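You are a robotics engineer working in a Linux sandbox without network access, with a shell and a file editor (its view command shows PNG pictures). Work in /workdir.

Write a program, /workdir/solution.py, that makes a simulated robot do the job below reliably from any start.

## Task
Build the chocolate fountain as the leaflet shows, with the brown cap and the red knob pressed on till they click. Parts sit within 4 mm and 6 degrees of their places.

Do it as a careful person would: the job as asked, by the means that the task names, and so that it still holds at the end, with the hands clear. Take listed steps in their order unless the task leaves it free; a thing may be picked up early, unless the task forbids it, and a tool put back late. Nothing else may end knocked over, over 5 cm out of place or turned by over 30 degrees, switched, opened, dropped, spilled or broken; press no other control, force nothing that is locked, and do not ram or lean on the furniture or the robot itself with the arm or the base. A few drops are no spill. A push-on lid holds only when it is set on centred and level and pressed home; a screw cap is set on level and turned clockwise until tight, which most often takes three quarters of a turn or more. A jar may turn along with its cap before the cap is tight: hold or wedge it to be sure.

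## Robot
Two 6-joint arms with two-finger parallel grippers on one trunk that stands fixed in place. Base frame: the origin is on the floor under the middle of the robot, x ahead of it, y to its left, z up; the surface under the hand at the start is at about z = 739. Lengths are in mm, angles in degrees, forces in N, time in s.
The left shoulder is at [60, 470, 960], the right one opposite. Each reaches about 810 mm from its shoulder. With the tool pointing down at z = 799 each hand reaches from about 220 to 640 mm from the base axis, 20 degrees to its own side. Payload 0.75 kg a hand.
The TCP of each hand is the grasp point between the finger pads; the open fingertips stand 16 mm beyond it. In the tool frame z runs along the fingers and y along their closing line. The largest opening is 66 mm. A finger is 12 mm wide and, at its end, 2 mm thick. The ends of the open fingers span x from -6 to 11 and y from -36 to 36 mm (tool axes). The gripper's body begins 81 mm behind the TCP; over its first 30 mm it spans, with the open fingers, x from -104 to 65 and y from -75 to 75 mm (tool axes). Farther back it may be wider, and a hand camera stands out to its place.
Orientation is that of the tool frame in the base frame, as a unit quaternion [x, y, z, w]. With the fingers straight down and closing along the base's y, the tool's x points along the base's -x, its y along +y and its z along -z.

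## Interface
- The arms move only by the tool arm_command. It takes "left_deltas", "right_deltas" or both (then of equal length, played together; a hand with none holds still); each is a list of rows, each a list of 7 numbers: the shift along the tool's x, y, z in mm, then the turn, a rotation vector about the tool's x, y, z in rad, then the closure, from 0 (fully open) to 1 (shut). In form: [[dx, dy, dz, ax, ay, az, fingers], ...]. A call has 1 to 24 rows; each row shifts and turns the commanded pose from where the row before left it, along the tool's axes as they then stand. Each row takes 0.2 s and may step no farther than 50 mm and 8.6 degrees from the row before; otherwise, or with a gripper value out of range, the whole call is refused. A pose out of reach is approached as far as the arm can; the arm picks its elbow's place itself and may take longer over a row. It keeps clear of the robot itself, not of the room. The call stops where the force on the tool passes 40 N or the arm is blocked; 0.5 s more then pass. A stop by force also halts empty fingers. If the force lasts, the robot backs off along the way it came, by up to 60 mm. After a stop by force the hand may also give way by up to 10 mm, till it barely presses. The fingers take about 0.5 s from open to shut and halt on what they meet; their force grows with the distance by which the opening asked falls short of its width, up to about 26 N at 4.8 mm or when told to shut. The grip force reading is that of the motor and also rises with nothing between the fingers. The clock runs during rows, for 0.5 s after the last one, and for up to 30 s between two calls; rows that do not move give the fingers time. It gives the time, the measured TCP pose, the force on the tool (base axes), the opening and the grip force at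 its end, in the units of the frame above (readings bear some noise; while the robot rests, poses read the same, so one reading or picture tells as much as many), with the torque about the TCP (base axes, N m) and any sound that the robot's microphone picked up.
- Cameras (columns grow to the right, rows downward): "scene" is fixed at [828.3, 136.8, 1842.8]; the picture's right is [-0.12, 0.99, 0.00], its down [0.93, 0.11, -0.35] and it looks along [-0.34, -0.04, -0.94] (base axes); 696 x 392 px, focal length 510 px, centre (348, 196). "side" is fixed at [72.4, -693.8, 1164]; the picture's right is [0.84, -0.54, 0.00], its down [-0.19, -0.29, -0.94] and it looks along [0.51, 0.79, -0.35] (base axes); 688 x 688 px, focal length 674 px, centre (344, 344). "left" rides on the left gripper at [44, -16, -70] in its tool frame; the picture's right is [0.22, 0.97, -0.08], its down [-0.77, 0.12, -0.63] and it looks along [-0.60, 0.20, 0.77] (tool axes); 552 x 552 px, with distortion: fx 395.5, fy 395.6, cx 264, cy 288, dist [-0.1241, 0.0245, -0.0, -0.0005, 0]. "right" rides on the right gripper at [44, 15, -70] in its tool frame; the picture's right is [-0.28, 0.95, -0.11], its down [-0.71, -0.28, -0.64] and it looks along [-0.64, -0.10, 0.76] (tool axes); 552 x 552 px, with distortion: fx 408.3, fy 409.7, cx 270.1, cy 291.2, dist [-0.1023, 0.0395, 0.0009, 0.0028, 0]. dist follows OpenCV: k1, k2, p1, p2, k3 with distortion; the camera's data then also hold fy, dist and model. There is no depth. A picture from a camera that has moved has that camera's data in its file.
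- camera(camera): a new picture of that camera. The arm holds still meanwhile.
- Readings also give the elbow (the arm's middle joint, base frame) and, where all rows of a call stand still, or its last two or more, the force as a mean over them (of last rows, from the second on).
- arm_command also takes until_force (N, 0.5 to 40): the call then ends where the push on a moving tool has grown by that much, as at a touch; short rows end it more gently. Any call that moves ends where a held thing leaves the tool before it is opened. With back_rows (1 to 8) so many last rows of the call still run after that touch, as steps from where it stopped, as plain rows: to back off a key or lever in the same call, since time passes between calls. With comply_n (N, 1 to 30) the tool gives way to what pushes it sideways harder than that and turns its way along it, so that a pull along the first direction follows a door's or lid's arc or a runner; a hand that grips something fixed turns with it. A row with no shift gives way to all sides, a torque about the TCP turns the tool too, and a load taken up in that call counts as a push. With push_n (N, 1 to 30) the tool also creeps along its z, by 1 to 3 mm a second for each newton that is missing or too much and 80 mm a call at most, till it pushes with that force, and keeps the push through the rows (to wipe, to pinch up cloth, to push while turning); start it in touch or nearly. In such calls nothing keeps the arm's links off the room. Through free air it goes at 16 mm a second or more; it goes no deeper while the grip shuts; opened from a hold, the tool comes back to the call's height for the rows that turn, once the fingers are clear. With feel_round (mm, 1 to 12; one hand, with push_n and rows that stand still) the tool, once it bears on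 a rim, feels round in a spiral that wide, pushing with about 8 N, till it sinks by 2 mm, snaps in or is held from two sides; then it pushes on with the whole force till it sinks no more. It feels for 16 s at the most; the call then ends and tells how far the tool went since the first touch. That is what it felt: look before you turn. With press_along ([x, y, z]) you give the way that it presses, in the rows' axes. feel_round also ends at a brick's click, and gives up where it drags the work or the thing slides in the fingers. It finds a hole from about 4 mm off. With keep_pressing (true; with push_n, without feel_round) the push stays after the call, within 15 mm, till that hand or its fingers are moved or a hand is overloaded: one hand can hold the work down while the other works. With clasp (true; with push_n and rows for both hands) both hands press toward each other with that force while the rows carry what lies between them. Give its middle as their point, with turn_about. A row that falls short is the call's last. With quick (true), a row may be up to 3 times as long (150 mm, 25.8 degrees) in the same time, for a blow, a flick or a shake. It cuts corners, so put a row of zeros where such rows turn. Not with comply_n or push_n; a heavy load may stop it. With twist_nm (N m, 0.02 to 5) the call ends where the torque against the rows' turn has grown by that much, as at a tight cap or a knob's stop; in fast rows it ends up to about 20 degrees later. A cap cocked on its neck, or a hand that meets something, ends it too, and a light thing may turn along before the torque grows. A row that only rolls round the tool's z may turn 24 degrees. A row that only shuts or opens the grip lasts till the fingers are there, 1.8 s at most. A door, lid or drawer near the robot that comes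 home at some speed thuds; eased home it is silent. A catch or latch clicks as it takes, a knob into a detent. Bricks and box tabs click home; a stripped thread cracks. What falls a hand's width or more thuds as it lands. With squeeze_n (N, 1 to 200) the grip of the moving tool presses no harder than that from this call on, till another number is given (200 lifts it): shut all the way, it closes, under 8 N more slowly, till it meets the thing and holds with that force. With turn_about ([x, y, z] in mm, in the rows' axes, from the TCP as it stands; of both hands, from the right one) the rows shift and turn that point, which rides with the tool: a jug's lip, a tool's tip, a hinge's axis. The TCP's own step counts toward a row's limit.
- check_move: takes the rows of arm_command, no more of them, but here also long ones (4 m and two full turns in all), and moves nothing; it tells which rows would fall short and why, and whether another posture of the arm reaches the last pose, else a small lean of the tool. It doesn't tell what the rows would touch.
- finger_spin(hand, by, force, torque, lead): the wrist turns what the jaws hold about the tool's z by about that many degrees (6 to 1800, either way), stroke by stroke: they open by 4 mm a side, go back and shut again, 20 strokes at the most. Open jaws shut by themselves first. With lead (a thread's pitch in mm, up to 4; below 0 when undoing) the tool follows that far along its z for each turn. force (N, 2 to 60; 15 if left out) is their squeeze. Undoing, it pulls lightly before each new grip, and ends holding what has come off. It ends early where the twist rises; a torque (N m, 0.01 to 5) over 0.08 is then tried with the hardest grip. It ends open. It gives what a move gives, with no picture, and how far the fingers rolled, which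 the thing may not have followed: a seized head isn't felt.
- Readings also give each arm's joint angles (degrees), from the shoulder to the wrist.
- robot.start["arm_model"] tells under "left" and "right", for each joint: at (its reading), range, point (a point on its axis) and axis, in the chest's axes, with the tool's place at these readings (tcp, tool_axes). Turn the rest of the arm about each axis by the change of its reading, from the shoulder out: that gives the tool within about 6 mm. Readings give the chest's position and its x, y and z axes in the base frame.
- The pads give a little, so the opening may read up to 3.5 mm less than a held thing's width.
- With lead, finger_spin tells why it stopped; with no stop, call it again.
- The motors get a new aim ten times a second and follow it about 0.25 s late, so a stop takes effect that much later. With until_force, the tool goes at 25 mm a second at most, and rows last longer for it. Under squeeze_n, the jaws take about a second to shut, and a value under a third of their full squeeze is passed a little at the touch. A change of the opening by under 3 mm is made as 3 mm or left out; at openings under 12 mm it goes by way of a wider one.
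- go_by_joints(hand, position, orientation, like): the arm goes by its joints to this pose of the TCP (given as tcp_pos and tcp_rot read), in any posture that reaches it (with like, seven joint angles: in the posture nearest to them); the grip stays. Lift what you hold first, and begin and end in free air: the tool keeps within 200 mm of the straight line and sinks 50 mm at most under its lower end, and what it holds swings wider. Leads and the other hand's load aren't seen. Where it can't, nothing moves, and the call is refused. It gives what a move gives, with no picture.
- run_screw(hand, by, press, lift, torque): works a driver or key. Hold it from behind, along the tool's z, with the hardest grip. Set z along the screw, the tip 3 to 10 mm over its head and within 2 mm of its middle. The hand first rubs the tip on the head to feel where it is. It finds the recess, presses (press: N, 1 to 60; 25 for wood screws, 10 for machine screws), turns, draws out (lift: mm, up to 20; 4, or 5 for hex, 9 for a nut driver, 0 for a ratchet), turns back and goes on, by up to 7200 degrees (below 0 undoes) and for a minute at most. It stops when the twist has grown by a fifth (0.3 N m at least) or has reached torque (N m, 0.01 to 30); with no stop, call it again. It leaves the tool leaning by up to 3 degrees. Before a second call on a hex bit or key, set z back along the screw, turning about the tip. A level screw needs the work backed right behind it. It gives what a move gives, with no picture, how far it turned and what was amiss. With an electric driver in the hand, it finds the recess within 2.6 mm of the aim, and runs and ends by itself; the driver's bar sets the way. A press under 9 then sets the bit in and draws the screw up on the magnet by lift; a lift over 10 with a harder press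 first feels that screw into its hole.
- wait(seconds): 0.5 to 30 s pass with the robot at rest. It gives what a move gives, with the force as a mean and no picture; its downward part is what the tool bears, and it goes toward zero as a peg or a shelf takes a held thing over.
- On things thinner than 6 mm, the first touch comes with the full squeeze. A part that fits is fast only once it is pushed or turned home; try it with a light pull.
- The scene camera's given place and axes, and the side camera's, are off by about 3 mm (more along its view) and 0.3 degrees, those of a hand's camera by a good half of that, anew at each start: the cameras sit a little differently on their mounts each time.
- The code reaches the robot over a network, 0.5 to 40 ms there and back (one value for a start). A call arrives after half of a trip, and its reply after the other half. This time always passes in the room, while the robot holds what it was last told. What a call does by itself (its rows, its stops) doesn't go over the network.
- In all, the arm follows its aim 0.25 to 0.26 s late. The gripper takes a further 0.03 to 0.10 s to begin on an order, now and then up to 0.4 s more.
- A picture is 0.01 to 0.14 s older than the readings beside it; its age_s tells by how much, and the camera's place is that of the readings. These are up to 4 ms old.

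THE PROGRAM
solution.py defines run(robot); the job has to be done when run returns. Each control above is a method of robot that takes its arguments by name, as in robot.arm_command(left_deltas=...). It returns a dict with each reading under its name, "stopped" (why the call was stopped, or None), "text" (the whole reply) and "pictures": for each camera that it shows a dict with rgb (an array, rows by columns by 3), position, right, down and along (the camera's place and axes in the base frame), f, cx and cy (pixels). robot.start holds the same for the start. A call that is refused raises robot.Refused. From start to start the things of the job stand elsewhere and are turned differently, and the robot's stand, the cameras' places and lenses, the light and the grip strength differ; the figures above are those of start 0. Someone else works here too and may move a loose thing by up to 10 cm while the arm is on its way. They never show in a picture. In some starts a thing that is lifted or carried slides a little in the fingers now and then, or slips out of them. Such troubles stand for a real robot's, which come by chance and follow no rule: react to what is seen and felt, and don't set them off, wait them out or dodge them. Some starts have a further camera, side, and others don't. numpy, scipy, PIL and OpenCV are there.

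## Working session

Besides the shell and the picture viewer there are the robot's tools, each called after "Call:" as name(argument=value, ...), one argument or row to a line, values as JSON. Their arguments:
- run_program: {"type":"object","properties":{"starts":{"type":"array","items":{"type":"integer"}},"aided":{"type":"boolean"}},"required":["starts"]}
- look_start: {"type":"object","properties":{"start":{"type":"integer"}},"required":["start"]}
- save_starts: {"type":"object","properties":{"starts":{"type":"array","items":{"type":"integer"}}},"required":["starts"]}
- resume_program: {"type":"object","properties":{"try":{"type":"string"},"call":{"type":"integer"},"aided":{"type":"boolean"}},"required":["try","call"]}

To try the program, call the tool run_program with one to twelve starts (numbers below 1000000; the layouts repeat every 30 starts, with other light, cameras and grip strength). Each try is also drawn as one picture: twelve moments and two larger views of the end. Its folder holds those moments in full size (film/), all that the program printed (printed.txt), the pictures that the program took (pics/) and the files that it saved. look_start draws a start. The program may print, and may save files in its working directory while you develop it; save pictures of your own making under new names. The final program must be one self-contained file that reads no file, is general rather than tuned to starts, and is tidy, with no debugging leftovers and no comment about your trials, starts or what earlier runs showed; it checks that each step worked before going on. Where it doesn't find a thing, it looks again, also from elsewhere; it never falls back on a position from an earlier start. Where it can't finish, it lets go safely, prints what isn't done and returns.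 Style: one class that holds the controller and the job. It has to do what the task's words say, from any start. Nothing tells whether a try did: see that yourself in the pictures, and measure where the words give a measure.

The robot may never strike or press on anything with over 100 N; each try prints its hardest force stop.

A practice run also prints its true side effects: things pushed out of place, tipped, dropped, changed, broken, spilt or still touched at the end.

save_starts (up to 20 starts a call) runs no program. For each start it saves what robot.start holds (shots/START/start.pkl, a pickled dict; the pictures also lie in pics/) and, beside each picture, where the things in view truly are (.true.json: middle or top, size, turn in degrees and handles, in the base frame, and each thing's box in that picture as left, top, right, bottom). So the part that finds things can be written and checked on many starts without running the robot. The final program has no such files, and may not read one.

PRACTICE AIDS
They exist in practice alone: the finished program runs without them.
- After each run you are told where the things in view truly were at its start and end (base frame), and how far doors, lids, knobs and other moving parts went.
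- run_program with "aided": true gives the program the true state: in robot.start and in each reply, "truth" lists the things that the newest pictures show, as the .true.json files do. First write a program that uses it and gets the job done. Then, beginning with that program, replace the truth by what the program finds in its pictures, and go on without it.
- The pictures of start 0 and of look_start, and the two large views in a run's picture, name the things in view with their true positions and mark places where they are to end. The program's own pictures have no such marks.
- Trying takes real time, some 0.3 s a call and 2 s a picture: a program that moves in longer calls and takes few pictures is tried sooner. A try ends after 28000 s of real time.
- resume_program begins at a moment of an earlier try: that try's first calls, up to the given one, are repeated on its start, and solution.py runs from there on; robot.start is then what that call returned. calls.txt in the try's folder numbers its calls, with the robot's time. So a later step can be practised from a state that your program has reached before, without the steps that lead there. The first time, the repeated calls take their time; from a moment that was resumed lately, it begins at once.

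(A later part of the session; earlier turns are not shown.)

```bash
cd /workdir; cat src/e_move.py src/f_job.py
```

```text
    # -------------------------------------------------------------------- moving

    def follow(self, hand, poses, **options):
        """Commands the poses, as the arm reads them, one a row. False if the arm was stopped."""
        rows, reached, last = [], [], self.command[hand]
        for pose in poses:
            twist = to_twist(inv(last) @ pose)
            count = int(max(norm(twist[:3]) / 49, norm(twist[3:]) / (8.4 * DEG))) + 1
            for target in [last @ from_twist(twist * (i + 1) / count) for i in range(count)]:
                rows.append([*to_twist(inv(last) @ target).tolist(), self.closure[hand]])
                reached.append(last := target)
        for change in np.diff(self.invert(hand, np.array([self.command[hand], *reached])), axis=0):
            self.play[hand] = np.clip(self.play[hand] + change, -PLAY, PLAY)
        for first in range(0, len(rows), 24):
            self.reading = self.robot.arm_command(**{hand + "_deltas": rows[first:first + 24]}, **options)
            self.clicks += any(sound in str(self.reading.get("heard")) for sound in ("snap", "click"))
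            if self.reading["stopped"] or "out of reach" in self.reading["text"]:
                self.command[hand] = self.read_pose(hand)
                return False
            self.command[hand] = reached[first:first + 24][-1]
        return True

    def gap(self, hand):
        return self.reading[hand + "_finger_gap"]

    def set_gap(self, hand, gap, **options):
        self.closure[hand] = float(1 - gap / FULL_GAP)
        self.follow(hand, [self.command[hand]] * 2, **options)

    def travel(self, hand, goal, gap=None):
        """Takes the arm to the joint angles by a free way; empty fingers open to the gap meanwhile."""
        load = self.held(hand)
        if gap is not None:
            self.closure[hand] = float(1 - gap / FULL_GAP)
        for _ in range(3):
            path, along = self.route(hand, goal, max(self.gap(hand), gap or 0))
            shares = np.linspace(0, 1, int(along[-1] / (32 if load else 48)) + 3)[1:]
            eased = along[-1] * (shares - 0.6 * np.sin(2 * np.pi * shares) / (2 * np.pi))
            q = np.transpose([np.interp(eased, along, angles) for angles in path.T])
            done = self.follow(hand, shift(z=SAG) @ self.chain(hand, q)[-1])
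            self.check_hold(hand)
            miss = to_twist(inv(self.read_pose(hand)) @ self.chain(hand, goal)[-1])
            if norm(miss[:3]) < 30 and norm(miss[3:]) < 5 * DEG:
                return
            if done:
                self.command[hand] = self.read_pose(hand)
        raise Stuck(f"the {hand} hand doesn't get to its goal")

    def park(self, hand):
        goal = self.overhead(hand, *PARKED)
        if np.abs(goal - self.joints(hand)).max() > 4:
            self.travel(hand, goal, None if self.held(hand) else FULL_GAP)

    def jacobian(self, hand, point):
        """Shift of a point that rides with the tool, and the tool's rotation, for a degree of each joint."""
        return adjoint(shift(*-point)) @ self.tool_frame(hand)[1][:, JOINTS[hand]] * DEG

    def turn_joints(self, hand, changes):
        """Commands rows of changes of the joint angles, each counted from the present command."""
        return self.follow(hand, self.chain(hand, self.invert(hand, self.command[hand]) + changes)[-1])

    def lead(self, hand):
        """How far the joints' command is ahead of them."""
        return self.invert(hand, self.command[hand]) - self.joints(hand)

    def relax(self, hand, lead):
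        """Takes the push off the arm by going back to a lead that it had in free air."""
        play = self.play[hand]
        self.turn_joints(hand, np.linspace(0, lead - play - self.lead(hand), 4)[1:])
        self.play[hand] = 0 * play

    def nudge(self, hand, step, rotation, point, pace=10.0):
        """Shifts a point of the tool and turns the tool about it, in the base's axes. Gives the shift to expect.

        A big joint that turns round must first cross its play, so small amends are left to the wrist.
        """
        jacobian, wanted, options = self.jacobian(hand, point), np.r_[step, rotation] / LEEWAY, []
        for moving in product((0, 1), (0, 1), (0, 1), (1,), (1,), (1,)):
            free = jacobian * moving / LEEWAY[:, None]
            change = np.linalg.solve(free.T @ free + 0.005 * np.eye(6), free.T @ wanted)
            crossing = moving * (np.sign(change) * PLAY - self.play[hand])
            options.append((norm(free @ change - wanted) ** 2 + 6 * np.abs(crossing).sum(), change, crossing))
        _, change, crossing = min(options, key=lambda option: option[0])
        count = int(max(norm(step) / pace, np.abs(change).max() / 3) + np.abs(crossing).max()) + 1
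        self.turn_joints(hand, np.linspace(crossing, crossing + change, count + 1)[1:])
        return jacobian[:3] @ change

    def jiggle(self, hand, point, radius):
        """Leads a point of the tool to and fro in a level star, by the wrist alone."""
        sideways = self.jacobian(hand, point)[:2] * (0, 0, 0, 1, 1, 0)
        by_wrist = np.linalg.solve(sideways.T @ sideways + 0.3 * np.eye(6), sideways.T)
        star = np.pad(radius * turn(Z, 100 * radius + np.arange(7) * 154)[:, :2, X], ((1, 1), (0, 0)))
        legs = np.linspace(star[:-1], star[1:], int(radius) + 2, axis=1)[:, 1:]
        self.turn_joints(hand, legs.reshape(-1, 2) @ by_wrist.T)

    def error(self, hand, goal, point):
        """Shift and rotation that the tool's point still lacks to the goal pose, and where it is."""
        tool = self.tool(hand)
        here, there = moved(np.array([tool, goal]), np.array([point], float))[:, 0]
        return there - here, to_twist(goal @ inv(tool))[3:], here

    def reach(self, hand, goal, tolerance, tries=6, point=(3.5, 0, 12)):
        """Moves straight to a true pose nearby, working off what sag and friction leave."""
        for _ in range(tries):
            step, rotation, here = self.error(hand, goal, point)
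            if norm(step) < tolerance and norm(rotation) < max(1.0, tolerance / 2) * DEG:
                return True
            self.nudge(hand, step, rotation, here)
        return norm(self.error(hand, goal, point)[0]) < 2 * tolerance

    # ------------------------------------------------------------ handling parts

    def look(self, hand, *things):
        """Takes a picture and measures the things in it, after what bears them and the base as landmarks."""
        view, order = self.picture(hand), [self.thing("base")]
        for thing in [thing.carrier for thing in things if thing.carrier not in (None, *HANDS)] + list(things):
            order += [thing] * all(thing is not other for other in order)
        view.matches = {thing.kind: match for thing, match in zip(order, self.study(view, order))}
        return view

    def check_hold(self, hand):
        """Raises Stuck if the fingers have lost the part."""
        part = self.held(hand)
        if part and self.gap(hand) < 0.6 * STEP_OF[part.kind].width - 2.5:
            self.attach(part, None, self.pose(part), (10, 10, 5, 0))
            raise Stuck("it is not between the fingers")

    def take(self, part, stance):
        hand = stance.hand
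        self.park(OTHER[hand])
        grip = inv(self.pose(part)) @ stance.tool
        self.travel(hand, self.solve(hand, stance.tool @ shift(z=-STANDOFF)), stance.gap)
        for back, tolerance in ((22, 3.0), (6, 2.0)):
            self.loosen(part, (1, 0, 0, 0))
            match = self.look(hand, part).matches[part.kind]
            if match and not match.good and back > 10:
                raise Stuck("it is not where it was")
            self.reach(hand, self.pose(part) @ grip @ shift(z=-back), tolerance, 2)
        self.reach(hand, self.pose(part) @ grip, 1.0)
        self.close_on(hand, part)
        self.look(hand, part)
        self.reach(hand, shift(z=stance.rise) @ self.tool(hand), 8, 2)
        self.check_hold(hand)
        self.slacken(part, 1, 3)
        self.look(hand, part)

    def slacken(self, part, slide, swing):
        """Allows for a held part's sliding and swinging between the pads."""
        to_part = adjoint(inv(part.local) @ shift(3.5, 0, 10))
        spread = np.r_[slide, slide / 4, slide, np.array([0.4, 1, 0.4]) * swing * DEG]
        if STEP_OF[part.kind].wall:
            spread[3] = swing * DEG
        if part.kind != "auger":
            to_part[5] = 0
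        self.cov[part.slot, part.slot] += to_part @ np.diag(spread ** 2) @ to_part.T

    @staticmethod
    def grip_on(part):
        """The tool's pose in a held part's frame, that frame turned about its axis to face the tool's way."""
        grip = inv(part.local)
        return turn(Z, np.arctan2(grip[X, Y], grip[Y, Y]) / DEG) @ grip

    def watch(self, hand, targets, across=None, other=None):
        """Brings the hand's camera to bear on the target points. False if it can't."""
        for q in self.viewpoints(hand, targets, across, other)[:4]:
            with suppress(Stuck):
                self.travel(hand, q, FULL_GAP)
                return True
        return False

    def aim(self, part, site, heading):
        """What the held part lacks sideways and in tilt, where its lead is, and its foot's height."""
        entry, seat, height = self.entry(site), self.seat(site), self.pose(part)[Z, 3]
        foot = entry + (seat - entry) * np.clip((entry[Z] - height) / max(entry[Z] - seat[Z], 60), 0, 1)
        goal = shift(*foot[:2], height) @ turn(Z, heading) @ self.grip_on(part)
        lead = moved(part.local, np.array([[0, 0, site.lead * self.scale]]))[0]
        return *self.error(part.carrier, goal, lead), height

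    def sink(self, part, site, heading, height, stride, search=(), push=4.0):
        """Lowers the held part's foot to the height, steering it along the host's axis. False if it is blocked.

        Once the command is `push` beyond where it bears on something, it jiggles by the radii in search.
        """
        hand, slack, search = part.carrier, 0.0, list(search)
        for _ in range(40):
            step, rotation, point, foot = self.aim(part, site, heading)
            if foot < height + 1:
                return True
            step *= np.clip(norm(step[:2]) / 3, 0.4, 0.9)
            step[Z] = -np.clip(foot - height, 2.4, stride) * (slack < push)
            if slack > push and not search:
                return False
            expected = self.nudge(hand, step, 0.5 * rotation, point, stride / 2.5)
            if slack > push:
                self.jiggle(hand, point, search.pop(0))
            self.check_hold(hand)
            slack = max(0.0, slack - expected[Z] - 1.2 * (foot - self.pose(part)[Z, 3]))
        return False

    def likeliest(self, thing, guesses, views):
        """Settles on the guess (carrier, pose, spread) that the views bear out best, and gives its score."""
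        state, cov, poses = self.state, self.cov, [other.local for other in self.things]

        def try_out(guess):
            self.state, self.cov = state.copy(), cov.copy()
            for other, pose in zip(self.things, poses):
                other.local = pose
            self.attach(thing, *guess)
            matches = [match for view in views for match in self.study(view, [thing]) if match]
            return sum(match.score * match.share for match in matches) / (0.05 + sum(match.share for match in matches))

        return try_out(max(guesses, key=try_out))

    def close_on(self, hand, part):
        pose = self.pose(part)
        self.set_gap(hand, 0)
        swing = 1.5 + 0.06 * part.radius * bool(STEP_OF[part.kind].wall)
        self.attach(part, hand, pose, (swing, 0.7, 1.5, 10 * (part.kind == "auger")))
        self.check_hold(hand)

    def seated(self, part, site, cameras):
        """Sees where a part that was let go has come to rest. True if it sits in its place."""
        base, seat = self.thing("base"), self.seat(site)
        pose, spin = self.pose(part), 20 * (part.kind == "auger")
        home, way = shift(*seat) @ turn(Z, np.arctan2(pose[Y, X], pose[X, X]) / DEG), pose[Z, 3] - seat[Z]
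        guesses = [(base, home, (1.2, 1.5, 1.5, spin)), (base, pose, (1.5, 2, 5, spin)),
                   (base, shift(z=way / 2) @ home, (1.2, 1 + way / 3, 4, spin))]
        score = self.likeliest(part, guesses, [self.look(camera, self.thing(site.host)) for camera in cameras])
        miss = to_twist(inv(home) @ self.pose(part))
        return score > 0.45 and abs(miss[Z]) < 2.5 and norm(miss[3:5]) < 4 * DEG

    def press(self, hand, goal, point, force):
        """Pushes the tool's point straight down till it bears with that force at the goal, or something clicks."""
        lead, clicks = self.lead(hand), self.clicks
        for _ in range(30):
            step, rotation, here = self.error(hand, goal, point)
            load = self.reading[hand + "_force"][Z]
            if self.clicks > clicks or load > (force if step[Z] > -1.5 else FULL_PUSH) or self.reading["stopped"]:
                break
            jacobian = self.jacobian(hand, here)
            give = jacobian @ (jacobian[Z] / DEG / STIFFNESS) if load > 7 else np.eye(6)[Z]
            self.nudge(hand, step * (0.7, 0.7, 0) - 3 * give[:3], 0.5 * rotation - 3 * give[3:], here, 2)
        self.relax(hand, lead)

    def tamp(self, hand, part, site):
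        """Presses a part that has stuck on its way home with the fingertips on its top."""
        tool, profile = self.tool(hand), part.pieces[0].profile * self.scale
        tip = min(FINGER_SILHOUETTE[1:3] * (1, 0, 1), key=lambda corner: tool[Z, :3] @ corner)
        radius, height = profile[profile[:, 1] == profile[:, 1].max()].mean(0)
        goal = shift(*self.seat(site) + (0, 0, height) - moved(tool, tip[None])[0]) @ tool
        above = self.pose(part)[Z, 3] - self.seat(site)[Z]
        self.reach(hand, shift(z=above + 10) @ goal, 2, point=tip)
        self.set_gap(hand, 0 if site.click else 2 * radius - 2.5)
        self.reach(hand, shift(z=above + 4) @ goal, 1, point=tip)
        self.press(hand, goal, tip, FULL_PUSH if site.click else 8)

    def put(self, part, site):
        hand, observer = part.carrier, OTHER[part.carrier]
        host, clicks = self.thing(site.host), self.clicks
        if part.kind == "cap":
            guide = self.thing("guide")
            self.attach(host, guide, shift(*self.pose(guide)[:2, 3], self.seat(STEP_OF["auger"])[Z]), (0.5, 1, 0, 0))
        stance, = self.put_stances(hand, part, self.grip_on(part)[None], site)
        if np.isinf(stance.cost):
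            raise Stuck("it can't be set in as it is held")
        postures = self.solve(hand, np.array([shift(z=stance.rise - stance.drop) @ stance.tool, stance.tool,
                                              stance.tool @ shift(z=-STANDOFF)]))
        self.travel(hand, postures[0])
        self.slacken(part, 1, 2)
        self.look(hand, part, host)
        rim = turn(Z, np.arange(0, 360, 30))[:, :3, X] * min(part.radius + 2, 26)
        entry = self.entry(site)
        targets = np.vstack([rim + entry + (0, 0, z) for z in (-8, 0, 8)])
        across = entry - (self.tool(hand) @ self.mounts[hand])[:3, 3]
        cameras = [observer, hand] if self.watch(observer, targets, across, postures) else [hand]
        end = self.seat(site)[Z] + stance.drop
        for attempt in range(4):
            for above in (13, 6):
                for camera in cameras:
                    self.look(camera, part, host)
                if above == 6 and part.height > 100:
                    self.watch(observer, targets, entry - (self.tool(observer) @ self.mounts[observer])[:3, 3], postures)
                    self.look(observer, part, host)
                self.sink(part, site, stance.heading, self.entry(site)[Z] + above, above / 2.5, push=8)
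            for camera in cameras:
                self.look(camera, part, host)
            lead = self.lead(hand)
            done = self.sink(part, site, stance.heading, self.entry(site)[Z] - site.depth, 2.5, (1.5, 2.5, 3.5))
            self.slacken(part, 0.5, 2)
            if site.host != "base":
                self.loosen(host, (0.2, 0, 0.5, 0))
            for camera in cameras:
                self.look(camera, part, host)
            if done:
                break
            self.relax(hand, lead)
            self.reach(hand, shift(z=22) @ self.tool(hand), 4)
        else:
            raise Stuck("it is blocked")
        self.sink(part, site, stance.heading, end, 6, (1.5, 2.0))
        if site.click:
            self.press(hand, shift(z=self.seat(site)[Z] - self.pose(part)[Z, 3] - 4) @ self.tool(hand), part.local[:3, 3], 0)
        self.relax(hand, lead)
        if part.kind == "auger":
            part.pieces = SHAPES["auger tip"]
        for attempt in range(3):
            self.set_gap(hand, max(stance.gap, self.gap(hand)))
            self.attach(part, self.thing("base"), self.pose(part), (0, 0, 0, 0))
            self.reach(hand, self.tool(hand) @ shift(z=-STANDOFF), 10, 2)
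            if site.host != "base":
                self.loosen(host, (0.3, 0, 0.3, 0))
            if self.seated(part, site, cameras) and (self.clicks > clicks or not site.click):
                return
            if attempt == 2 or part.kind == "basin":
                raise Stuck("it doesn't go home")
            self.tamp(hand, part, site)

    def run(self):
        self.survey()
        for part, entry in zip(self.parts, STEPS):
            stance, site = self.plan(part, entry)
            self.take(part, stance)
            self.put(part, site)


def run(robot):
    FountainJob(robot).run()
```

```bash
cd /workdir; cat src/d_plan.py
```

```text
    # ------------------------------------------------------- reach and clearance

    @staticmethod
    def invert(hand, poses):
        """Joint angles for poses of the tool."""
        x, y, z = np.moveaxis(poses[..., :3, 3] - WRIST_TO_TCP * poses[..., :3, Z] - SHOULDER[hand], -1, 0)
        bend = np.arccos(np.clip((x * x + y * y + z * z - UPPER_ARM ** 2 - FOREARM ** 2)
                                 / (2 * UPPER_ARM * FOREARM), -1, 1))
        lean = np.arctan2(np.hypot(x, y), z) - np.arctan2(FOREARM * np.sin(bend), UPPER_ARM + FOREARM * np.cos(bend))
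        waist, lean, bend = np.arctan2(y, x) / DEG, lean / DEG, bend / DEG
        rest = turn(Y, -lean - bend) @ turn(Z, -waist) @ poses
        roll = np.arctan2(rest[..., Y, Z], rest[..., X, Z]) / DEG
        rest = turn(Z, -roll) @ rest
        pitch = np.arctan2(rest[..., X, Z], rest[..., Z, Z]) / DEG
        spin = np.arctan2(rest[..., Y, X], rest[..., Y, Y]) / DEG
        return np.stack([waist, lean - ELBOW_OFFSET, bend + ELBOW_OFFSET, roll, pitch, spin], -1)

    def solve(self, hand, poses):
        """Joint readings that put the tool at the true poses."""
        return self.invert(hand, inv(self.foot_error(hand)) @ poses) - self.state[JOINTS[hand]] / DEG

    @staticmethod
    def strain(q):
        """Cost of postures near the joints' limits; infinite beyond them."""
        room = np.minimum(q - JOINT_LOW, JOINT_HIGH - q) / (10, 8, 30, 60, 16, 15)
        cost = np.clip(1 - room, 0, 1) ** 2 @ (1, 1, 3, 1, 2, 1)
        return np.where((room > 0).all(-1), cost + (q[..., 3] / 130) ** 2 + (q[..., 5] / 300) ** 2, np.inf)

    @staticmethod
    def piece_distance(piece, points):
        if piece.profile is None:
            return (points @ piece.planes[:, :3].T + piece.planes[:, 3]).max(-1)
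        if piece.field is None:
            section = piece.profile if piece.profile[-1, 0] else np.vstack([piece.profile, piece.profile[0] * (0, 1)])
            image = np.ones((560, 300), np.uint8)
            cv2.fillPoly(image, [np.rint(2 * section + (0, 100)).astype(np.int32)], 0)
            piece.field = cv2.distanceTransform(image, cv2.DIST_L2, 5) / 2
        x, y, z = np.moveaxis(points - piece.at, -1, 0)
        rows, columns = np.clip(2 * z + 100.5, 0, 559), np.minimum(2 * np.sqrt(x * x + y * y) + 0.5, 299)
        return piece.field[rows.astype(int), columns.astype(int)]

    def distance(self, thing, points):
        """Distance from a thing of points in its own frame; right up to 45 mm."""
        return self.scale * np.min([self.piece_distance(piece, points / self.scale)
                                    for piece in thing.pieces if piece.solid], axis=0)

    @staticmethod
    def skin(piece, spacing):
        """Points spread over a piece's surface."""
        if not hasattr(piece, "skin"):
            if piece.profile is None:
                shares = np.array([(a, b, 30 - a - b) for a in range(31) for b in range(31 - a)]) / 30
                corners, points = piece.faces.reshape(-1, 3), (shares @ piece.faces).reshape(-1, 3)
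                points = np.vstack([np.linspace(*np.swapaxes(piece.edges, 0, 1), 30).reshape(-1, 3), points])
            else:
                section = np.linspace(piece.profile[:-1], piece.profile[1:], 12).reshape(-1, 2)
                points = np.swapaxes(moved(turn(Z, np.arange(0, 360, 6)), np.insert(section, 1, 0, 1)), 0, 1)
                corners, points = np.empty((0, 3)), points.reshape(-1, 3) + piece.at
            kept = np.unique(np.rint(points / spacing), axis=0, return_index=True)[1]
            piece.skin = np.vstack([np.unique(corners, axis=0), points[kept]])
        return piece.skin

    def held(self, hand):
        return next((thing for thing in self.things if thing.carrier == hand), None)

    def arm_pieces(self, hand, frames, gap):
        """The arm from its elbow on, as (piece, poses); the fingers come first."""
        tool = frames[-1]
        pieces = [(piece, tool @ finger) for piece in FINGER for finger in self.finger_poses(gap)]
        return pieces + [(piece, tool) for piece in PALM] + [
            (CAMERA_BODY, tool @ self.mounts[hand]), (FOREARM_BODY, frames[3])]

    def clearance(self, hand, q, gap, skip=None, close=False, other=None):
        """Least distance, up to 40, of the arm and its load from all else, for rows q of joint angles.

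        With close, the fingertips are at work and may come nearer. The other arm counts in the
        postures given as other, by default in its present one.
        """
        frames = self.true_chain(hand, q)
        bodies = [(self.skin(piece, 5 if i < 2 else 14), poses)
                  for i, (piece, poses) in enumerate(self.arm_pieces(hand, frames, gap))]
        load = self.held(hand)
        if load and load is not skip:
            bodies += [(self.skin(piece, 8) * self.scale, frames[-1] @ load.local) for piece in load.pieces]
        solids = [(ROBOT_SHELF, np.eye(4))]
        solids += [(piece, self.pose(thing) @ np.diag([self.scale] * 3 + [1])) for thing in self.things
                   if thing is not skip and thing is not load for piece in thing.pieces if piece.solid]
        for posture in [self.joints(OTHER[hand])] if other is None else other:
            solids += self.arm_pieces(OTHER[hand], self.true_chain(OTHER[hand], posture), FULL_GAP)
        least = np.full(len(q), 40.0)
        middles = [(points.min(0) + points.max(0)) / 2 for points, _ in bodies]
        radii = np.array([norm(points - middle, axis=1).max() for (points, _), middle in zip(bodies, middles)])
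        middles = np.array([moved(poses, middle[None])[:, 0] for (_, poses), middle in zip(bodies, middles)])
        for i, (points, poses) in enumerate(bodies):
            above = (poses[:, Z, :3] @ points.T).min(1) + poses[:, Z, 3] - self.table
            least = np.minimum(least, np.where(close & (i < 2) & (above > 0), 40, above))
        for piece, pose in solids:
            inverse = inv(pose)
            local = moved(inverse, middles.reshape(-1, 3)).reshape(middles.shape)
            gaps = norm(local - np.clip(local, *piece.extent), axis=-1) - radii[:, None]
            for i in np.flatnonzero((gaps < least).any(1)):
                (points, poses), near = bodies[i], (gaps[i] < least) & (least > 0)
                if near.any():
                    apart = self.piece_distance(piece, moved(inverse @ poses[near], points)).min(1)
                    least[near] = np.minimum(least[near], apart * (2.5 if close and i < 2 else 1))
        return least

    def overhead(self, hand, x, y, tilt):
        """Joints for the tool high over the table, y counting to the hand's own side."""
        heading = np.arctan2(y * SIDE[hand] - SHOULDER[hand][Y], x - SHOULDER[hand][X]) / DEG / 2
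        return self.solve(hand, shift(x, y * SIDE[hand], SURVEY_HEIGHT) @ turn(Z, heading) @ turn(Y, 180 - tilt))

    def route(self, hand, goal, gap):
        """Joint angles, closely spaced, on a free way to the goal, and the distance gone at each."""
        start, ways = self.joints(hand), []
        detours = product(((0.5,), (0,), (1,), (0, 1), (0.25, 0.75), (0, 0.5, 1)), (0, 35, 80, 150, 240), (0, 60, 150))
        for shares, up, back in [((), 0, 0), *detours]:
            stops = [start + share * (goal - start) for share in shares]
            stops = [self.solve(hand, shift(-back * np.cos(q[0] * DEG), -back * np.sin(q[0] * DEG), up)
                                @ self.true_chain(hand, q)[-1]) for q in stops]
            stops = np.array([start, *np.clip(np.reshape(stops, (-1, 6)), JOINT_LOW, JOINT_HIGH), goal])
            lengths = norm(np.diff(stops, axis=0) * (9, 9, 7, 3.5, 4, 3), axis=1) + 1e-3
            ways.append((np.r_[0, np.cumsum(lengths)], stops))
        best = (-np.inf,)
        for gone, stops in sorted(ways, key=lambda way: way[0][-1]):
            along = np.linspace(0, gone[-1], int(gone[-1] / 14) + 3)
            path = np.transpose([np.interp(along, gone, angles) for angles in stops.T])
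            room = self.clearance(hand, path, gap)
            wanted = np.minimum(28, np.minimum(room[0] + 0.15 * along, room[-1] + 0.15 * along[::-1]))
            best = max(best, (((room + 1) / np.maximum(wanted, 1)).min(), path, along), key=lambda way: way[0])
            if best[0] >= 1:
                break
        if best[0] < 0.4:
            raise Stuck(f"no free way for the {hand} hand")
        return best[1:]

    def grips(self, part):
        """Poses of the tool in the part's frame to hold it by, and what each costs."""
        entry = STEP_OF[part.kind]
        radius, lean = entry.wall or (0, 0)
        ways = product(range(-40, 41, 10), (-1, 1)) if entry.wall else product(np.arange(-60, 96, 7.5), (0,))
        tilts, sides = np.array(list(ways)).T
        grips = (shift(y=sides * radius * self.scale) @ turn(X, -sides * lean) @ turn(Y, 180 - tilts)
                 @ shift(-3.5, 0, -entry.pad))
        lowest = moved(grips, FINGER_SILHOUETTE[1:3])[..., Z].min(1)
        heights = np.maximum(entry.grip * self.scale, entry.floor * self.scale + 1.5 - lowest)
        return shift(z=heights) @ grips, (tilts / 30 if entry.wall else (tilts - 15) / 45) ** 2

    def stances(self, hand, part, grips, pose, rise, drop, gap):
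        """For each grip, the cheapest way to have the part at the pose or up to `drop` over it.

        The hand must be able to move it up from there to `rise`, and to back off with open fingers.
        """
        headings = np.arange(-180, 180, 10 if len(grips) > 1 else 5)
        heights = [z for z in (0, 3, 6, 10, 15, 20, 28, 35, 50) if z <= drop]
        heights = np.r_[heights, np.linspace(heights[-1], rise, int((rise - heights[-1]) / 30) + 2)[1:]]
        tools = shift(z=heights) @ (pose @ turn(Z, headings) @ grips[:, None]).reshape(-1, 1, 4, 4)

        def costs_at(poses, wanted):
            q = self.solve(hand, poses)
            costs = np.where(wanted, self.strain(q), np.inf)
            costs[np.isinf(costs[:, -1])] = np.inf
            able = np.isfinite(costs)
            room = self.clearance(hand, q[able], gap, part, close=True, other=())
            costs[able] += np.where(room < 3, np.inf, 3 * np.clip(1 - (room - 3) / 15, 0, 1) ** 2)
            return costs

        column = np.maximum.accumulate(costs_at(tools, True)[:, ::-1], axis=1)[:, ::-1]
        column += np.where(heights <= drop, heights / 20, np.inf)
        level, rows = column.argmin(1), np.arange(len(column))
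        tools, costs = tools[rows, level], column[rows, level]
        costs += 0.3 * costs_at(tools[:, None] @ shift(z=[-20, -STANDOFF]), np.isfinite(costs)[:, None]).max(1)
        best = costs.reshape(len(grips), -1).argmin(1) + np.arange(len(grips)) * len(headings)
        return [Record(hand=hand, grip=grip, cost=costs[i], tool=tools[i], drop=heights[level[i]],
                       heading=headings[i % len(headings)], rise=rise, gap=gap) for grip, i in zip(grips, best)]

    def take_stances(self, hand, part, grips, pose):
        gap = min(FULL_GAP, STEP_OF[part.kind].width + 26)
        return self.stances(hand, part, grips, pose, 75 if part.kind == "auger" else 35, 0, gap)

    def put_stances(self, hand, part, grips, site):
        gap = min(FULL_GAP, STEP_OF[part.kind].width + 14)
        rise = self.entry(site)[Z] + HOVER + site.lead * self.scale - self.seat(site)[Z]
        return self.stances(hand, part, grips, shift(*self.seat(site)), rise, site.drop, gap)

    def seat(self, site):
        """Where the part's foot is to end."""
        return moved(self.pose(self.thing("base")), np.array([[*site.at, site.seat]]) * self.scale)[0]

    def entry(self, site):
        """Where the part's foot is as it meets its host."""
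        mouth = np.array([[*(site.at if site.host == "base" else (0, 0)), site.mouth]])
        return moved(self.pose(self.thing(site.host)), mouth * self.scale)[0] - (0, 0, site.lead * self.scale)

    def free_spots(self, part):
        """Poses on the table with room round the part, those in easy reach of both hands first."""
        spots = np.array(list(product(range(250, 611, 30), range(-330, 331, 30), (self.table,))))
        disc = turn(Z, np.arange(0, 360, 20))[:, None, :3, X] * np.linspace(0, part.radius + 20, 6)[:, None]
        for thing in self.things:
            if thing is not part:
                points = moved(inv(self.pose(thing)), spots[:, None] + disc.reshape(-1, 3) + (0, 0, 8))
                spots = spots[self.distance(thing, points).min(1) > 10]
        return shift(*spots[np.argsort(norm((spots[:, :2] - (330, 0)) * (1, 0.7), axis=1))].T)

    def plan(self, part, site):
        """The stance in which to take the part and, if it can't go straight to its site, a spot to put it on."""
        grips, costs = self.grips(part)

        def cheapest(takes, puts):
            return min(((cost + take.cost + put.cost, take) for cost, take, put in zip(np.tile(costs, 2), takes, puts)),
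                       key=lambda option: option[0])

        def at(pose):
            return [stance for hand in HANDS for stance in self.take_stances(hand, part, grips, pose)]

        takes = at(self.pose(part))
        puts = [stance for hand in HANDS for stance in self.put_stances(hand, part, grips, site)]
        best = *cheapest(takes, puts), None
        for count, spot in enumerate(self.free_spots(part)[:60]):
            if best[0] < RELAY_COST + 1 + count / 3:
                break
            halfway = at(spot)
            (first, take), (second, _) = cheapest(takes, halfway), cheapest(halfway, puts)
            best = min(best, (RELAY_COST + first + second, take, spot), key=lambda option: option[0])
        if np.isinf(best[0]):
            raise Stuck("no hand can bring it to its place")
        return best[1:]

    def viewpoints(self, hand, targets, across=None, other=None):
        """Joints from which the hand's camera shows the target points, the best first.

        With across, a direction, it prefers to look square to that.
        """
        middle, mount = targets.mean(0), self.mounts[hand]
        heading, tilt, distance = np.array(list(product(range(-120, 121, 15), range(-10, 51, 10),
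                                                        (165, 200, 250, 320, 400)))).T
        sight = unit(mount[:3, Z] - 0.22 * mount[:3, Y])
        tools = (shift(*middle) @ turn(Z, heading) @ turn(Y, 180 - tilt)
                 @ shift(*-(mount[:3, 3] + distance[:, None] * sight).T))
        q = self.solve(hand, tools)
        costs = 0.4 * self.strain(q) + distance / 120 + ((tilt - 15) / 20) ** 2
        if across is not None:
            costs += 2 * (unit((tools[:, :3, :3] @ sight)[:, :2]) @ unit(across[:2])) ** 2
        able = np.flatnonzero(np.isfinite(costs))
        able = able[self.clearance(hand, q[able], FULL_GAP, other=other) > 28]
        able = able[np.argsort(costs[able])[:30]]
        for i in able:
            view = Record(camera=hand, reading=self.reading, pose=tools[i] @ mount)
            costs[i] -= 5 * self.unhidden(moved(inv(view.pose), targets), self.screens(view)).mean()
        return q[able[np.argsort(costs[able])]]
```

```bash
cd /workdir; cat src/b_see.py
```

```text
class FountainJob:
    """The controller and the job."""

    def __init__(self, robot):
        self.robot = robot
        self.reading = robot.start
        self.things = []
        self.state = np.r_[np.zeros(48), 739.0, 1.0]
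        self.cov = np.diag(np.r_[ARM_ERROR, ARM_ERROR, 8.0, 0.03] ** 2)
        self.last_look = {hand: self.joints(hand) for hand in HANDS}
        self.command = {hand: self.read_pose(hand) for hand in HANDS}
        self.play = {hand: np.zeros(6) for hand in HANDS}
        self.closure = dict.fromkeys(HANDS, 0.0)
        self.mounts = {}
        self.parts = []
        self.clicks = 0

    # ---------------------------------------------------------------- kinematics

    def joints(self, hand, reading=None):
        angles = np.array((reading or self.reading)[hand + "_joint angles"])
        return np.delete(angles, 2) * np.where([1, 0, 0, 1, 0, 1], -SIDE[hand], 1)

    def read_pose(self, hand, reading=None):
        reading = reading or self.reading
        pose = shift(*reading[hand + "_tcp_pos"])
        pose[:3, :3] = Rotation.from_quat(reading[hand + "_tcp_rot"]).as_matrix()
        return pose

    @staticmethod
    def chain(hand, q):
        """Frames of the six joints and of the tool for joint angles q."""
        q = np.moveaxis(q, -1, 0)
        frames = [shift(*SHOULDER[hand]) @ turn(Z, q[0])]
        for link in (turn(Y, q[1] + ELBOW_OFFSET), shift(z=UPPER_ARM) @ turn(Y, q[2] - ELBOW_OFFSET),
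                     shift(z=FOREARM) @ turn(Z, q[3]), turn(Y, q[4]), turn(Z, q[5]), shift(z=WRIST_TO_TCP)):
            frames.append(frames[-1] @ link)
        return frames

    def foot_error(self, hand):
        return shift(*SHOULDER[hand]) @ from_twist(self.state[FOOT[hand]]) @ shift(*-SHOULDER[hand])

    def true_chain(self, hand, q):
        foot = self.foot_error(hand)
        return [foot @ frame for frame in self.chain(hand, q + self.state[JOINTS[hand]] / DEG)]

    def likeness(self, hand, q):
        """How much of the posture's own error at the last picture still holds at q."""
        return np.exp(-(norm(q - self.last_look[hand]) / 20) ** 2)

    def tool_frame(self, hand, reading=None):
        """True pose of the tool, and its twist for a change in each of the filter's states."""
        q = self.joints(hand, reading)
        frames = self.true_chain(hand, q)
        rounding = inv(self.chain(hand, q)[-1]) @ self.read_pose(hand, reading)
        pose = frames[-1] @ rounding @ from_twist(self.state[WOBBLE[hand]] * self.likeness(hand, q))
        basis = np.zeros((6, len(self.cov)))
        basis[:, JOINTS[hand]] = np.transpose([adjoint(frame)[:, 3 + axis]
                                               for frame, axis in zip(frames, (Z, Y, Y, Z, Y, Z))])
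        basis[:, FOOT[hand]] = adjoint(shift(*SHOULDER[hand]))
        basis[:, WOBBLE[hand]] = adjoint(pose)
        return pose, basis

    def tool(self, hand):
        return self.tool_frame(hand)[0]

    # -------------------------------------------------------------------- filter

    @property
    def scale(self):
        return self.state[SCALE]

    @property
    def table(self):
        return self.state[TABLE]

    def carrier_frame(self, carrier):
        """Frame of what bears a thing: a hand, another thing, or the table (None)."""
        if carrier in HANDS:
            return self.tool_frame(carrier)
        if carrier:
            return self.thing_frame(carrier)
        basis = np.zeros((6, len(self.cov)))
        basis[Z, TABLE] = 1
        return shift(z=self.table), basis

    def thing_frame(self, thing):
        pose, basis = self.carrier_frame(thing.carrier)
        pose = pose @ thing.local
        basis[:, thing.slot] = adjoint(pose)
        return pose, basis

    def pose(self, thing):
        return self.carrier_frame(thing.carrier)[0] @ thing.local

    @staticmethod
    def new_thing(kind, local, pieces=None):
        """A thing on the table that the filter doesn't hold yet."""
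        pieces = pieces or SHAPES[kind]
        points = np.vstack([piece.edges.reshape(-1, 3) if piece.profile is None else
                            np.vstack([np.insert(piece.profile * (sign, 1), 1, 0, 1) + piece.at for sign in (-1, 1)])
                            for piece in pieces])
        middle = (points.min(0) + points.max(0)) / 2
        return Record(kind=kind, pieces=pieces, carrier=None, local=local, slot=None, middle=middle,
                      bound=norm(points - middle, axis=1).max(), radius=norm(points[:, :2], axis=1).max(),
                      height=points[:, Z].max(), score=0.0)

    def adopt(self, thing, spread):
        thing.slot = slice(len(self.cov), len(self.cov) + 6)
        self.cov = np.pad(self.cov, (0, 6))
        self.things.append(thing)
        self.loosen(thing, spread)

    def attach(self, thing, carrier, pose, spread):
        """From now on the thing rides on the carrier, at about this pose."""
        thing.carrier = carrier
        thing.local = inv(self.carrier_frame(carrier)[0]) @ pose
        self.cov[thing.slot, :] = self.cov[:, thing.slot] = 0
        self.loosen(thing, spread)

    def loosen(self, thing, spread):
        """Allows for a move of (sideways, upward, tilt, spin) in the thing's own axes."""
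        side, up, tilt, spin = spread
        self.cov[thing.slot, thing.slot] += np.diag([side, side, up, tilt * DEG, tilt * DEG, spin * DEG]) ** 2

    def change_posture(self, hand, q):
        kept, slot = self.likeness(hand, q), WOBBLE[hand]
        self.state[slot] *= kept
        self.cov[slot, :] *= kept
        self.cov[:, slot] *= kept
        self.cov[slot, slot] += (1 - kept ** 2) * np.diag(WOBBLE_ERROR ** 2)
        self.last_look[hand] = q

    def correct(self, link, information, pull):
        """Kalman update by a measurement of link @ state, given in information form."""
        cross = self.cov @ link.T
        gain = cross @ inv(np.eye(len(link)) + information @ link @ cross)
        step = gain @ pull
        self.cov -= gain @ information @ cross.T
        self.cov = (self.cov + self.cov.T) / 2
        self.state += step[:FIRST_THING]
        for thing in self.things:
            thing.local = thing.local @ from_twist(step[thing.slot])

    # ------------------------------------------------------------------ pictures

    def make_view(self, camera, picture, reading):
        """A picture with its edges and, for eight directions, the distance to the nearest one."""
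        given = shift(*picture["position"])
        given[:3, :3] = Rotation.from_matrix(np.c_[picture["right"], picture["down"], picture["along"]]).as_matrix()
        rgb = np.asarray(picture["rgb"], np.float32)
        opponent = np.array([[1, 1, 1], [0.9, -0.9, 0], [0.45, 0.45, -0.9]], np.float32) * 8
        tone = cv2.GaussianBlur(np.sqrt(rgb + 10) @ opponent.T, (0, 0), 0.7)
        dx, dy = (cv2.Sobel(tone, cv2.CV_32F, *order) / 8 for order in ((1, 0), (0, 1)))
        strength = np.sqrt((dx ** 2 + dy ** 2).sum(2))
        grain = max(0.45, float(np.percentile(strength, 40)))
        edges = cv2.Canny((dx * 64).astype(np.int16), (dy * 64).astype(np.int16),
                          64 * 2.2 * grain, 64 * 3.5 * grain, L2gradient=True) > 0
        angle = np.arctan2(2 * (dx * dy).sum(2), (dx ** 2 - dy ** 2).sum(2)) / 2
        gaps = []
        for k in range(8):
            alike = edges & (np.abs(np.cos(angle - k * np.pi / 8)) > np.cos(20 * DEG))
            gap = cv2.distanceTransform((~alike).astype(np.uint8), cv2.DIST_L2, 3)
            gaps.append(np.minimum(gap * 4, 255).astype(np.uint8))
        view = Record(camera=camera, reading=reading, given=given, rgb=rgb.astype(np.uint8), tone=tone, grain=grain,
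                      gaps=np.array(gaps), edge_pixels=np.argwhere(edges)[:, ::-1].astype(float),
                      edge_angles=angle[edges], edge_strength=strength[edges], size=np.array(edges.shape[::-1]),
                      focal=np.array([picture["f"], picture.get("fy", picture["f"])]),
                      centre=np.array([picture["cx"], picture["cy"]]) - 0.5,
                      dist=np.array(picture.get("dist", np.zeros(5)), float))
        self.place_view(view)
        return view

    def place_view(self, view):
        """Sets the camera's true pose from the filter's present state."""
        view.pose, view.basis = view.given, np.zeros((6, len(self.cov)))
        if view.camera in HANDS:
            mount = MOUNT[view.camera]
            tool, view.basis = self.tool_frame(view.camera, view.reading)
            view.pose = (tool @ inv(self.read_pose(view.camera, view.reading)) @ view.given
                         @ from_twist(self.state[mount]))
            view.basis[:, mount] = adjoint(view.pose)

    @staticmethod
    def pixels(view, points):
        """Pixels of points given in the camera's frame."""
        depth = np.maximum(points[..., Z], 1)
        u, v = points[..., X] / depth, points[..., Y] / depth
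        k1, k2, p1, p2, k3 = view.dist
        r2 = np.minimum(u * u + v * v, 1.6)
        radial = 1 + r2 * (k1 + r2 * (k2 + r2 * k3)) + 2 * np.clip(p1 * v + p2 * u, -0.1, 0.1)
        return np.stack([u * radial + p2 * r2, v * radial + p1 * r2], -1) * view.focal + view.centre

    @staticmethod
    def rays(view, pixels):
        matrix = np.r_[np.c_[np.diag(view.focal), view.centre], [[0, 0, 1]]]
        flat = cv2.undistortPoints(pixels[:, None], matrix, view.dist)[:, 0]
        return np.c_[flat, np.ones(len(flat))] @ view.pose[:3, :3].T

    @staticmethod
    def in_frame(view, pixels):
        return ((pixels > 3) & (pixels < view.size - 4)).all(-1)

    @staticmethod
    def piece_outline(piece, eye, step):
        """Points and tangents on the creases and silhouettes of a piece, as seen from the eye."""
        points, tangents = [], []

        def add_line(start, end):
            count = max(1, int(norm(end - start) / step))
            points.append(start + np.outer((np.arange(count) + 0.5) / count, end - start))
            tangents.append(np.tile(unit(end - start), (count, 1)))

        if piece.profile is None:
            for edge in piece.edges:
                add_line(*edge)
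            return np.vstack(points), np.vstack(tangents)
        if piece.pitch:
            (radius, low), (_, high), rise = *piece.profile[1:3], piece.pitch / (2 * np.pi)
            angles = np.arange(low / rise, high / rise, step / radius)
            cos, sin = radius * np.cos(angles), radius * np.sin(angles)
            return np.c_[cos, sin, rise * angles], unit(np.c_[-sin, cos, rise + 0 * angles])
        profile, eye = piece.profile, eye - piece.at
        normals = unit(np.diff(profile, axis=0))[:, ::-1] * (1, -1)
        swing = normals[:, 0] * np.hypot(*eye[:2])
        facing = normals[:, 1] * (eye[Z] - profile[:-1, 1]) - normals[:, 0] * profile[:-1, 0]
        bearing, closed = np.arctan2(eye[Y], eye[X]), (profile[0] == profile[-1]).all()
        for i, (radius, height) in enumerate(profile[:-1]):
            if abs(facing[i]) < abs(swing[i]):
                for angle in bearing + np.array([-1, 1]) * np.arccos(-facing[i] / swing[i]):
                    add_line(*profile[i:i + 2, [0, 0, 1]] * (np.cos(angle), np.sin(angle), 1))
            count = max(12, int(2 * np.pi * radius / step)) if radius else 0
            angles = np.arange(count) * 2 * np.pi / max(count, 1)
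            before, after = (swing[k] * np.cos(angles) + facing[k] > 0 for k in (i - 1, i))
            if i == 0 and not closed:
                shown = after & piece.solid
            else:
                shown = before | after if normals[i] @ normals[i - 1] < 0.745 else before != after
            cos, sin = np.cos(angles[shown] + bearing), np.sin(angles[shown] + bearing)
            points.append(np.stack([radius * cos, radius * sin, height + 0 * cos], 1))
            tangents.append(np.stack([-sin, cos, 0 * cos], 1))
        return np.vstack(points) + piece.at, np.vstack(tangents)

    @staticmethod
    def piece_hides(piece, points, eye):
        """Which of the points lie behind the piece."""
        length = norm(eye - points, axis=1, keepdims=True)
        ray = (eye - points) / length
        with np.errstate(divide="ignore", invalid="ignore"):
            if piece.profile is None:
                slope = ray @ piece.planes[:, :3].T
                reach = -(points @ piece.planes[:, :3].T + piece.planes[:, 3] + 0.1) / slope
                entry = np.where(slope < 0, reach, -np.inf).max(1)
                return (entry > 0) & (entry < np.where(slope > 0, reach, length).min(1))
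            points = points - piece.at
            (r, z), (dr, dz) = piece.profile[:-1].T, np.diff(piece.profile, axis=0).T
            dz = np.where(dz == 0, 1e-3, dz)
            radius, flare = r + dr / dz * (points[:, 2:] - z), dr / dz * ray[:, 2:]
            a = (ray[:, :2] ** 2).sum(1, keepdims=True) - flare ** 2
            b = (points[:, :2] * ray[:, :2]).sum(1, keepdims=True) - radius * flare
            c = (points[:, :2] ** 2).sum(1, keepdims=True) - radius ** 2
            reach = (-b + np.array([-1, 1])[:, None, None] * np.sqrt(b * b - a * c)) / a
            share = (points[:, 2:] + reach * ray[:, 2:] - z) / dz
            crossed = (share >= 0) & (share <= 1)
            hidden = (crossed & (reach > 0.4) & (reach < length)).any((0, 2))
        if piece.pitch:
            ends = np.maximum([np.where(crossed, reach, 1e3).min((0, 2)), np.where(crossed, reach, 0).max((0, 2))], 0.4)
            x, y, z = np.moveaxis(points + ends[..., None] * ray, -1, 0)
            winding = np.floor(z / piece.pitch - np.unwrap(np.arctan2(y, x), axis=0) / (2 * np.pi))
            hidden &= winding[0] != winding[1]
        return hidden

    @staticmethod
    def finger_poses(gap):
        return [np.diag([1, sign, 1, 1]) @ shift(y=gap / 2) for sign in (-1, 1)]

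    def screens(self, view):
        """All that may hide something in this view, with its pose in the camera's frame."""
        to_camera, sized = inv(view.pose), np.diag([self.scale] * 3 + [1])
        screens = [Record(thing=thing, pose=to_camera @ self.pose(thing) @ sized, pieces=thing.pieces,
                          middle=thing.middle, bound=thing.bound) for thing in self.things]
        for hand in HANDS:
            tool = to_camera @ self.tool_frame(hand, view.reading)[0]
            screens += [Record(thing=None, pose=tool @ finger, pieces=FINGER, middle=np.array([0, 10, -35]), bound=60)
                        for finger in self.finger_poses(view.reading[hand + "_finger_gap"] - 1)]
            if hand != view.camera:
                screens.append(Record(thing=None, pose=tool, pieces=PALM, middle=np.array([-20, 0, -125]), bound=110))
        for screen in screens:
            screen.inverse = inv(screen.pose)
        return screens

    def unhidden(self, points, screens, but=None):
        """Which of the points, given in the camera's frame, no screen hides."""
        shown = np.ones(len(points), bool)
        sight = unit(points)
        for screen in screens:
            if but is not None and screen.thing is but:
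                continue
            middle = moved(screen.pose, screen.middle[None])[0]
            along = np.maximum(sight @ middle, 0)
            near = shown & (middle @ middle - along ** 2 < (screen.bound * 1.05) ** 2)
            if near.any():
                local = moved(screen.inverse, points[near])
                shown[near] = ~np.any([self.piece_hides(piece, local, screen.inverse[:3, 3])
                                       for piece in screen.pieces], axis=0)
        return shown

    def outline(self, view, thing, relative, screens, spacing=4.0):
        """The visible outline of a thing whose pose in the camera's frame is relative, or None."""
        middle = moved(relative, thing.middle[None] * self.scale)[0]
        distance = norm(middle)
        if distance > thing.bound and np.arccos(middle[Z] / distance) - np.arcsin(thing.bound / distance) > 0.85:
            return None
        eye = inv(relative)[:3, 3] / self.scale
        step = max(spacing * distance / view.focal[0], thing.bound / 25)
        points, tangents = map(np.vstack, zip(*[self.piece_outline(piece, eye, step) for piece in thing.pieces]))
        own = ~np.any([self.piece_hides(piece, points, eye) for piece in thing.pieces], axis=0)
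        points, tangents = points[own] * self.scale, tangents[own]
        seen = moved(relative, points)
        shown = self.in_frame(view, self.pixels(view, seen))
        shown[shown] = self.unhidden(seen[shown], screens, thing)
        if shown.sum() < 8:
            return None
        return Record(points=points[shown], tangents=tangents[shown], share=shown.mean(),
                      mm_per_px=distance / view.focal[0])

    def draw(self, view, outline, relative):
        """Pixels and normals of an outline, and the pixels' flow with the thing's twist and scale."""
        seen = moved(relative, outline.points)
        pixels = self.pixels(view, seen)
        slope = np.swapaxes(self.pixels(view, seen[:, None] + 0.01 * relative[:3, :3].T) - pixels[:, None], 1, 2) * 100
        normals = unit((slope @ outline.tangents[..., None])[:, ::-1, 0] * (-1, 1))
        flow = np.concatenate([slope, np.cross(outline.points[:, None], slope),
                               slope @ outline.points[..., None] / self.scale], 2)
        return pixels, normals, flow

    @staticmethod
    def edge_fit(view, pixels, normals, tolerance):
        """For each pixel, from 0 to 1, how near an edge with that normal lies."""
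        direction = np.rint(np.arctan2(normals[..., Y], normals[..., X]) * 8 / np.pi).astype(int) % 8
        column, row = np.moveaxis(np.clip(pixels + 0.5, 0, view.size - 1).astype(int), -1, 0)
        return np.exp(-0.5 * (np.arange(256) / 4 / tolerance) ** 2)[view.gaps[direction, row, column]]

    @staticmethod
    def edge_peaks(view, pixels, normals, reach):
        """Offsets and weights of the edges that cross each normal within reach."""
        offsets = np.arange(-reach - 1, reach + 2)
        line = pixels[:, None] + offsets[:, None] * normals[:, None]
        aside = normals[:, None, ::-1] * (-1.3, 1.3)
        tones = np.mean([cv2.remap(view.tone, (line + k * aside).astype(np.float32), None, cv2.INTER_LINEAR,
                                   borderMode=cv2.BORDER_REPLICATE) for k in (-1, 0, 1)], axis=0)
        slope = norm(np.diff(tones, axis=1), axis=2)
        before, here, after = slope[:, :-2], slope[:, 1:-1], slope[:, 2:]
        peak = (here > before) & (here >= after)
        fraction = 0.5 * (before - after) / np.minimum(before - 2 * here + after, -1e-6)
        return (offsets[1:-2] + 0.5 + np.where(peak, fraction, 0),
                peak * np.clip((here / view.grain - 1.8) / 4, 0, 1))

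    def rough_twists(self, view, outline, relative, prior):
        """A few twists within the prior that lay the outline near edges."""
        pixels, normals, flow = (array[::len(array) // 120 + 1] for array in self.draw(view, outline, relative))
        values, vectors = np.linalg.eigh(prior)
        root = vectors * np.sqrt(np.maximum(values, 0))
        flow = flow @ root
        spread = np.sqrt((flow ** 2).sum() / len(flow) / 2)
        if spread < 1.5:
            return np.zeros((1, 7)), spread
        random = np.random.default_rng(0)
        best, width = np.zeros((1, 7)), 1.3
        while True:
            tries = np.repeat(best, 2400 // len(best), 0)
            tries = np.vstack([best, tries + width * random.normal(size=tries.shape)])
            flows = (tries @ flow.reshape(-1, 7).T).reshape(len(tries), -1, 2)
            tolerance = max(1.2, width * spread / 9)
            merit = self.edge_fit(view, pixels + flows, normals, tolerance).mean(1) - 0.004 * (tries ** 2).sum(1)
            kept = []
            for i in np.argsort(-merit)[:150]:
                if len(kept) < 8 and all(np.abs(flows[i] - flows[k]).mean() > 1.2 * tolerance for k in kept):
                    kept.append(i)
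            best, width = tries[kept], width / 2
            if width * spread < 2.5:
                return best[:3] @ root.T, spread

    def refine(self, view, outline, relative, prior, twist):
        """Draws the outline onto the edges, beginning at the given twist and change of scale."""
        noise = 0.4 + 0.08 / outline.mm_per_px
        worth = min(1.0, 20 * np.sqrt(outline.share) / len(outline.points))
        rows = np.arange(len(outline.points))
        for tolerances in ((3.0, 2.3, 1.8), (1.5, 1.2, 1.2)):
            sized = Record(points=outline.points * (1 + twist[6] / self.scale), tangents=outline.tangents)
            pixels, normals, flow = self.draw(view, sized, relative @ from_twist(twist))
            slope = (normals[:, None] @ flow)[:, 0]
            offsets, weights = self.edge_peaks(view, pixels, normals, 6)
            offsets = offsets + (slope @ twist)[:, None]
            for tolerance in tolerances:
                tolerance = np.hypot(tolerance, 0.2 / outline.mm_per_px)
                fits = weights * np.exp(-0.5 * ((offsets - (slope @ twist)[:, None]) / tolerance) ** 2)
                chosen = fits.argmax(1)
                weighted = slope.T * fits[rows, chosen] * worth / noise ** 2
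                information, pull = weighted @ slope, weighted @ offsets[rows, chosen]
                strain = np.linalg.solve(np.eye(7) + information @ prior, pull)
                twist = prior @ strain
        return Record(twist=twist, information=information, pull=pull, score=fits[rows, chosen].mean(),
                      surprise=twist @ strain, share=outline.share)

    def measure(self, view, thing, screens):
        """Matches one thing in one view and, if it fits, corrects the filter. None if out of sight."""
        self.place_view(view)
        pose, basis = self.thing_frame(thing)
        relative = inv(view.pose) @ pose
        outline = self.outline(view, thing, relative, screens)
        if outline is None or outline.share < 0.12:
            return None
        link = np.vstack([adjoint(inv(pose)) @ (basis - view.basis), np.eye(1, len(self.cov), SCALE)])
        prior = link @ self.cov @ link.T
        twists, spread = self.rough_twists(view, outline, relative, prior)
        if spread > 3 and outline.share < 0.3 and len(outline.points) < 60:
            return None
        matches = []
        for twist in twists:
            if twist.any():
                twist = self.refine(view, outline, relative, prior, twist).twist
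                outline = self.outline(view, thing, relative @ from_twist(twist), screens) or outline
            matches.append(self.refine(view, outline, relative, prior, twist))
        match = max(matches, key=lambda match: match.score - 0.004 * match.surprise)
        match.spread = spread
        match.good = match.score > (0.5 if spread > 3 else 0.42) and match.surprise < 30
        if match.good:
            self.correct(link, match.information, match.pull)
        return match

    def study(self, view, things):
        """Measures the things in a hand's view, in the given order."""
        self.change_posture(view.camera, self.joints(view.camera, view.reading))
        self.place_view(view)
        screens, matches = self.screens(view), []
        for thing in things:
            matches.append(self.measure(view, thing, screens))
            if matches[-1] and matches[-1].good and matches[-1].spread > 3:
                self.place_view(view)
                screens = self.screens(view)
        return matches

    def calibrate_mount(self, view):
        """Corrects the camera's place on its hand by the silhouette of the open fingers."""
        hand = view.camera
        corners = np.array([moved(finger, FINGER_SILHOUETTE)
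                            for finger in self.finger_poses(view.reading[hand + "_finger_gap"])])
        edges = np.stack([corners[:, :-1], corners[:, 1:]], 2).reshape(-1, 2, 3)
        points = np.linspace(edges[:, 0], edges[:, 1], 22)[1:-1].reshape(-1, 3)
        tangents = np.tile(unit(edges[:, 1] - edges[:, 0]), (20, 1))
        self.place_view(view)
        tool, basis = self.tool_frame(hand, view.reading)
        relative = inv(view.pose) @ tool
        shown = self.in_frame(view, self.pixels(view, moved(relative, points)))
        outline = Record(points=points[shown], tangents=tangents[shown], share=0.01, mm_per_px=0.2)
        link = np.pad(adjoint(inv(tool)) @ (basis - view.basis), ((0, 1), (0, 0)))
        prior = link @ self.cov @ link.T
        match = max((self.refine(view, outline, relative, prior, twist)
                     for twist in self.rough_twists(view, outline, relative, prior)[0]), key=lambda match: match.score)
        if match.score > 0.7:
            self.correct(link, match.information, match.pull)
        return match.score > 0.7
```

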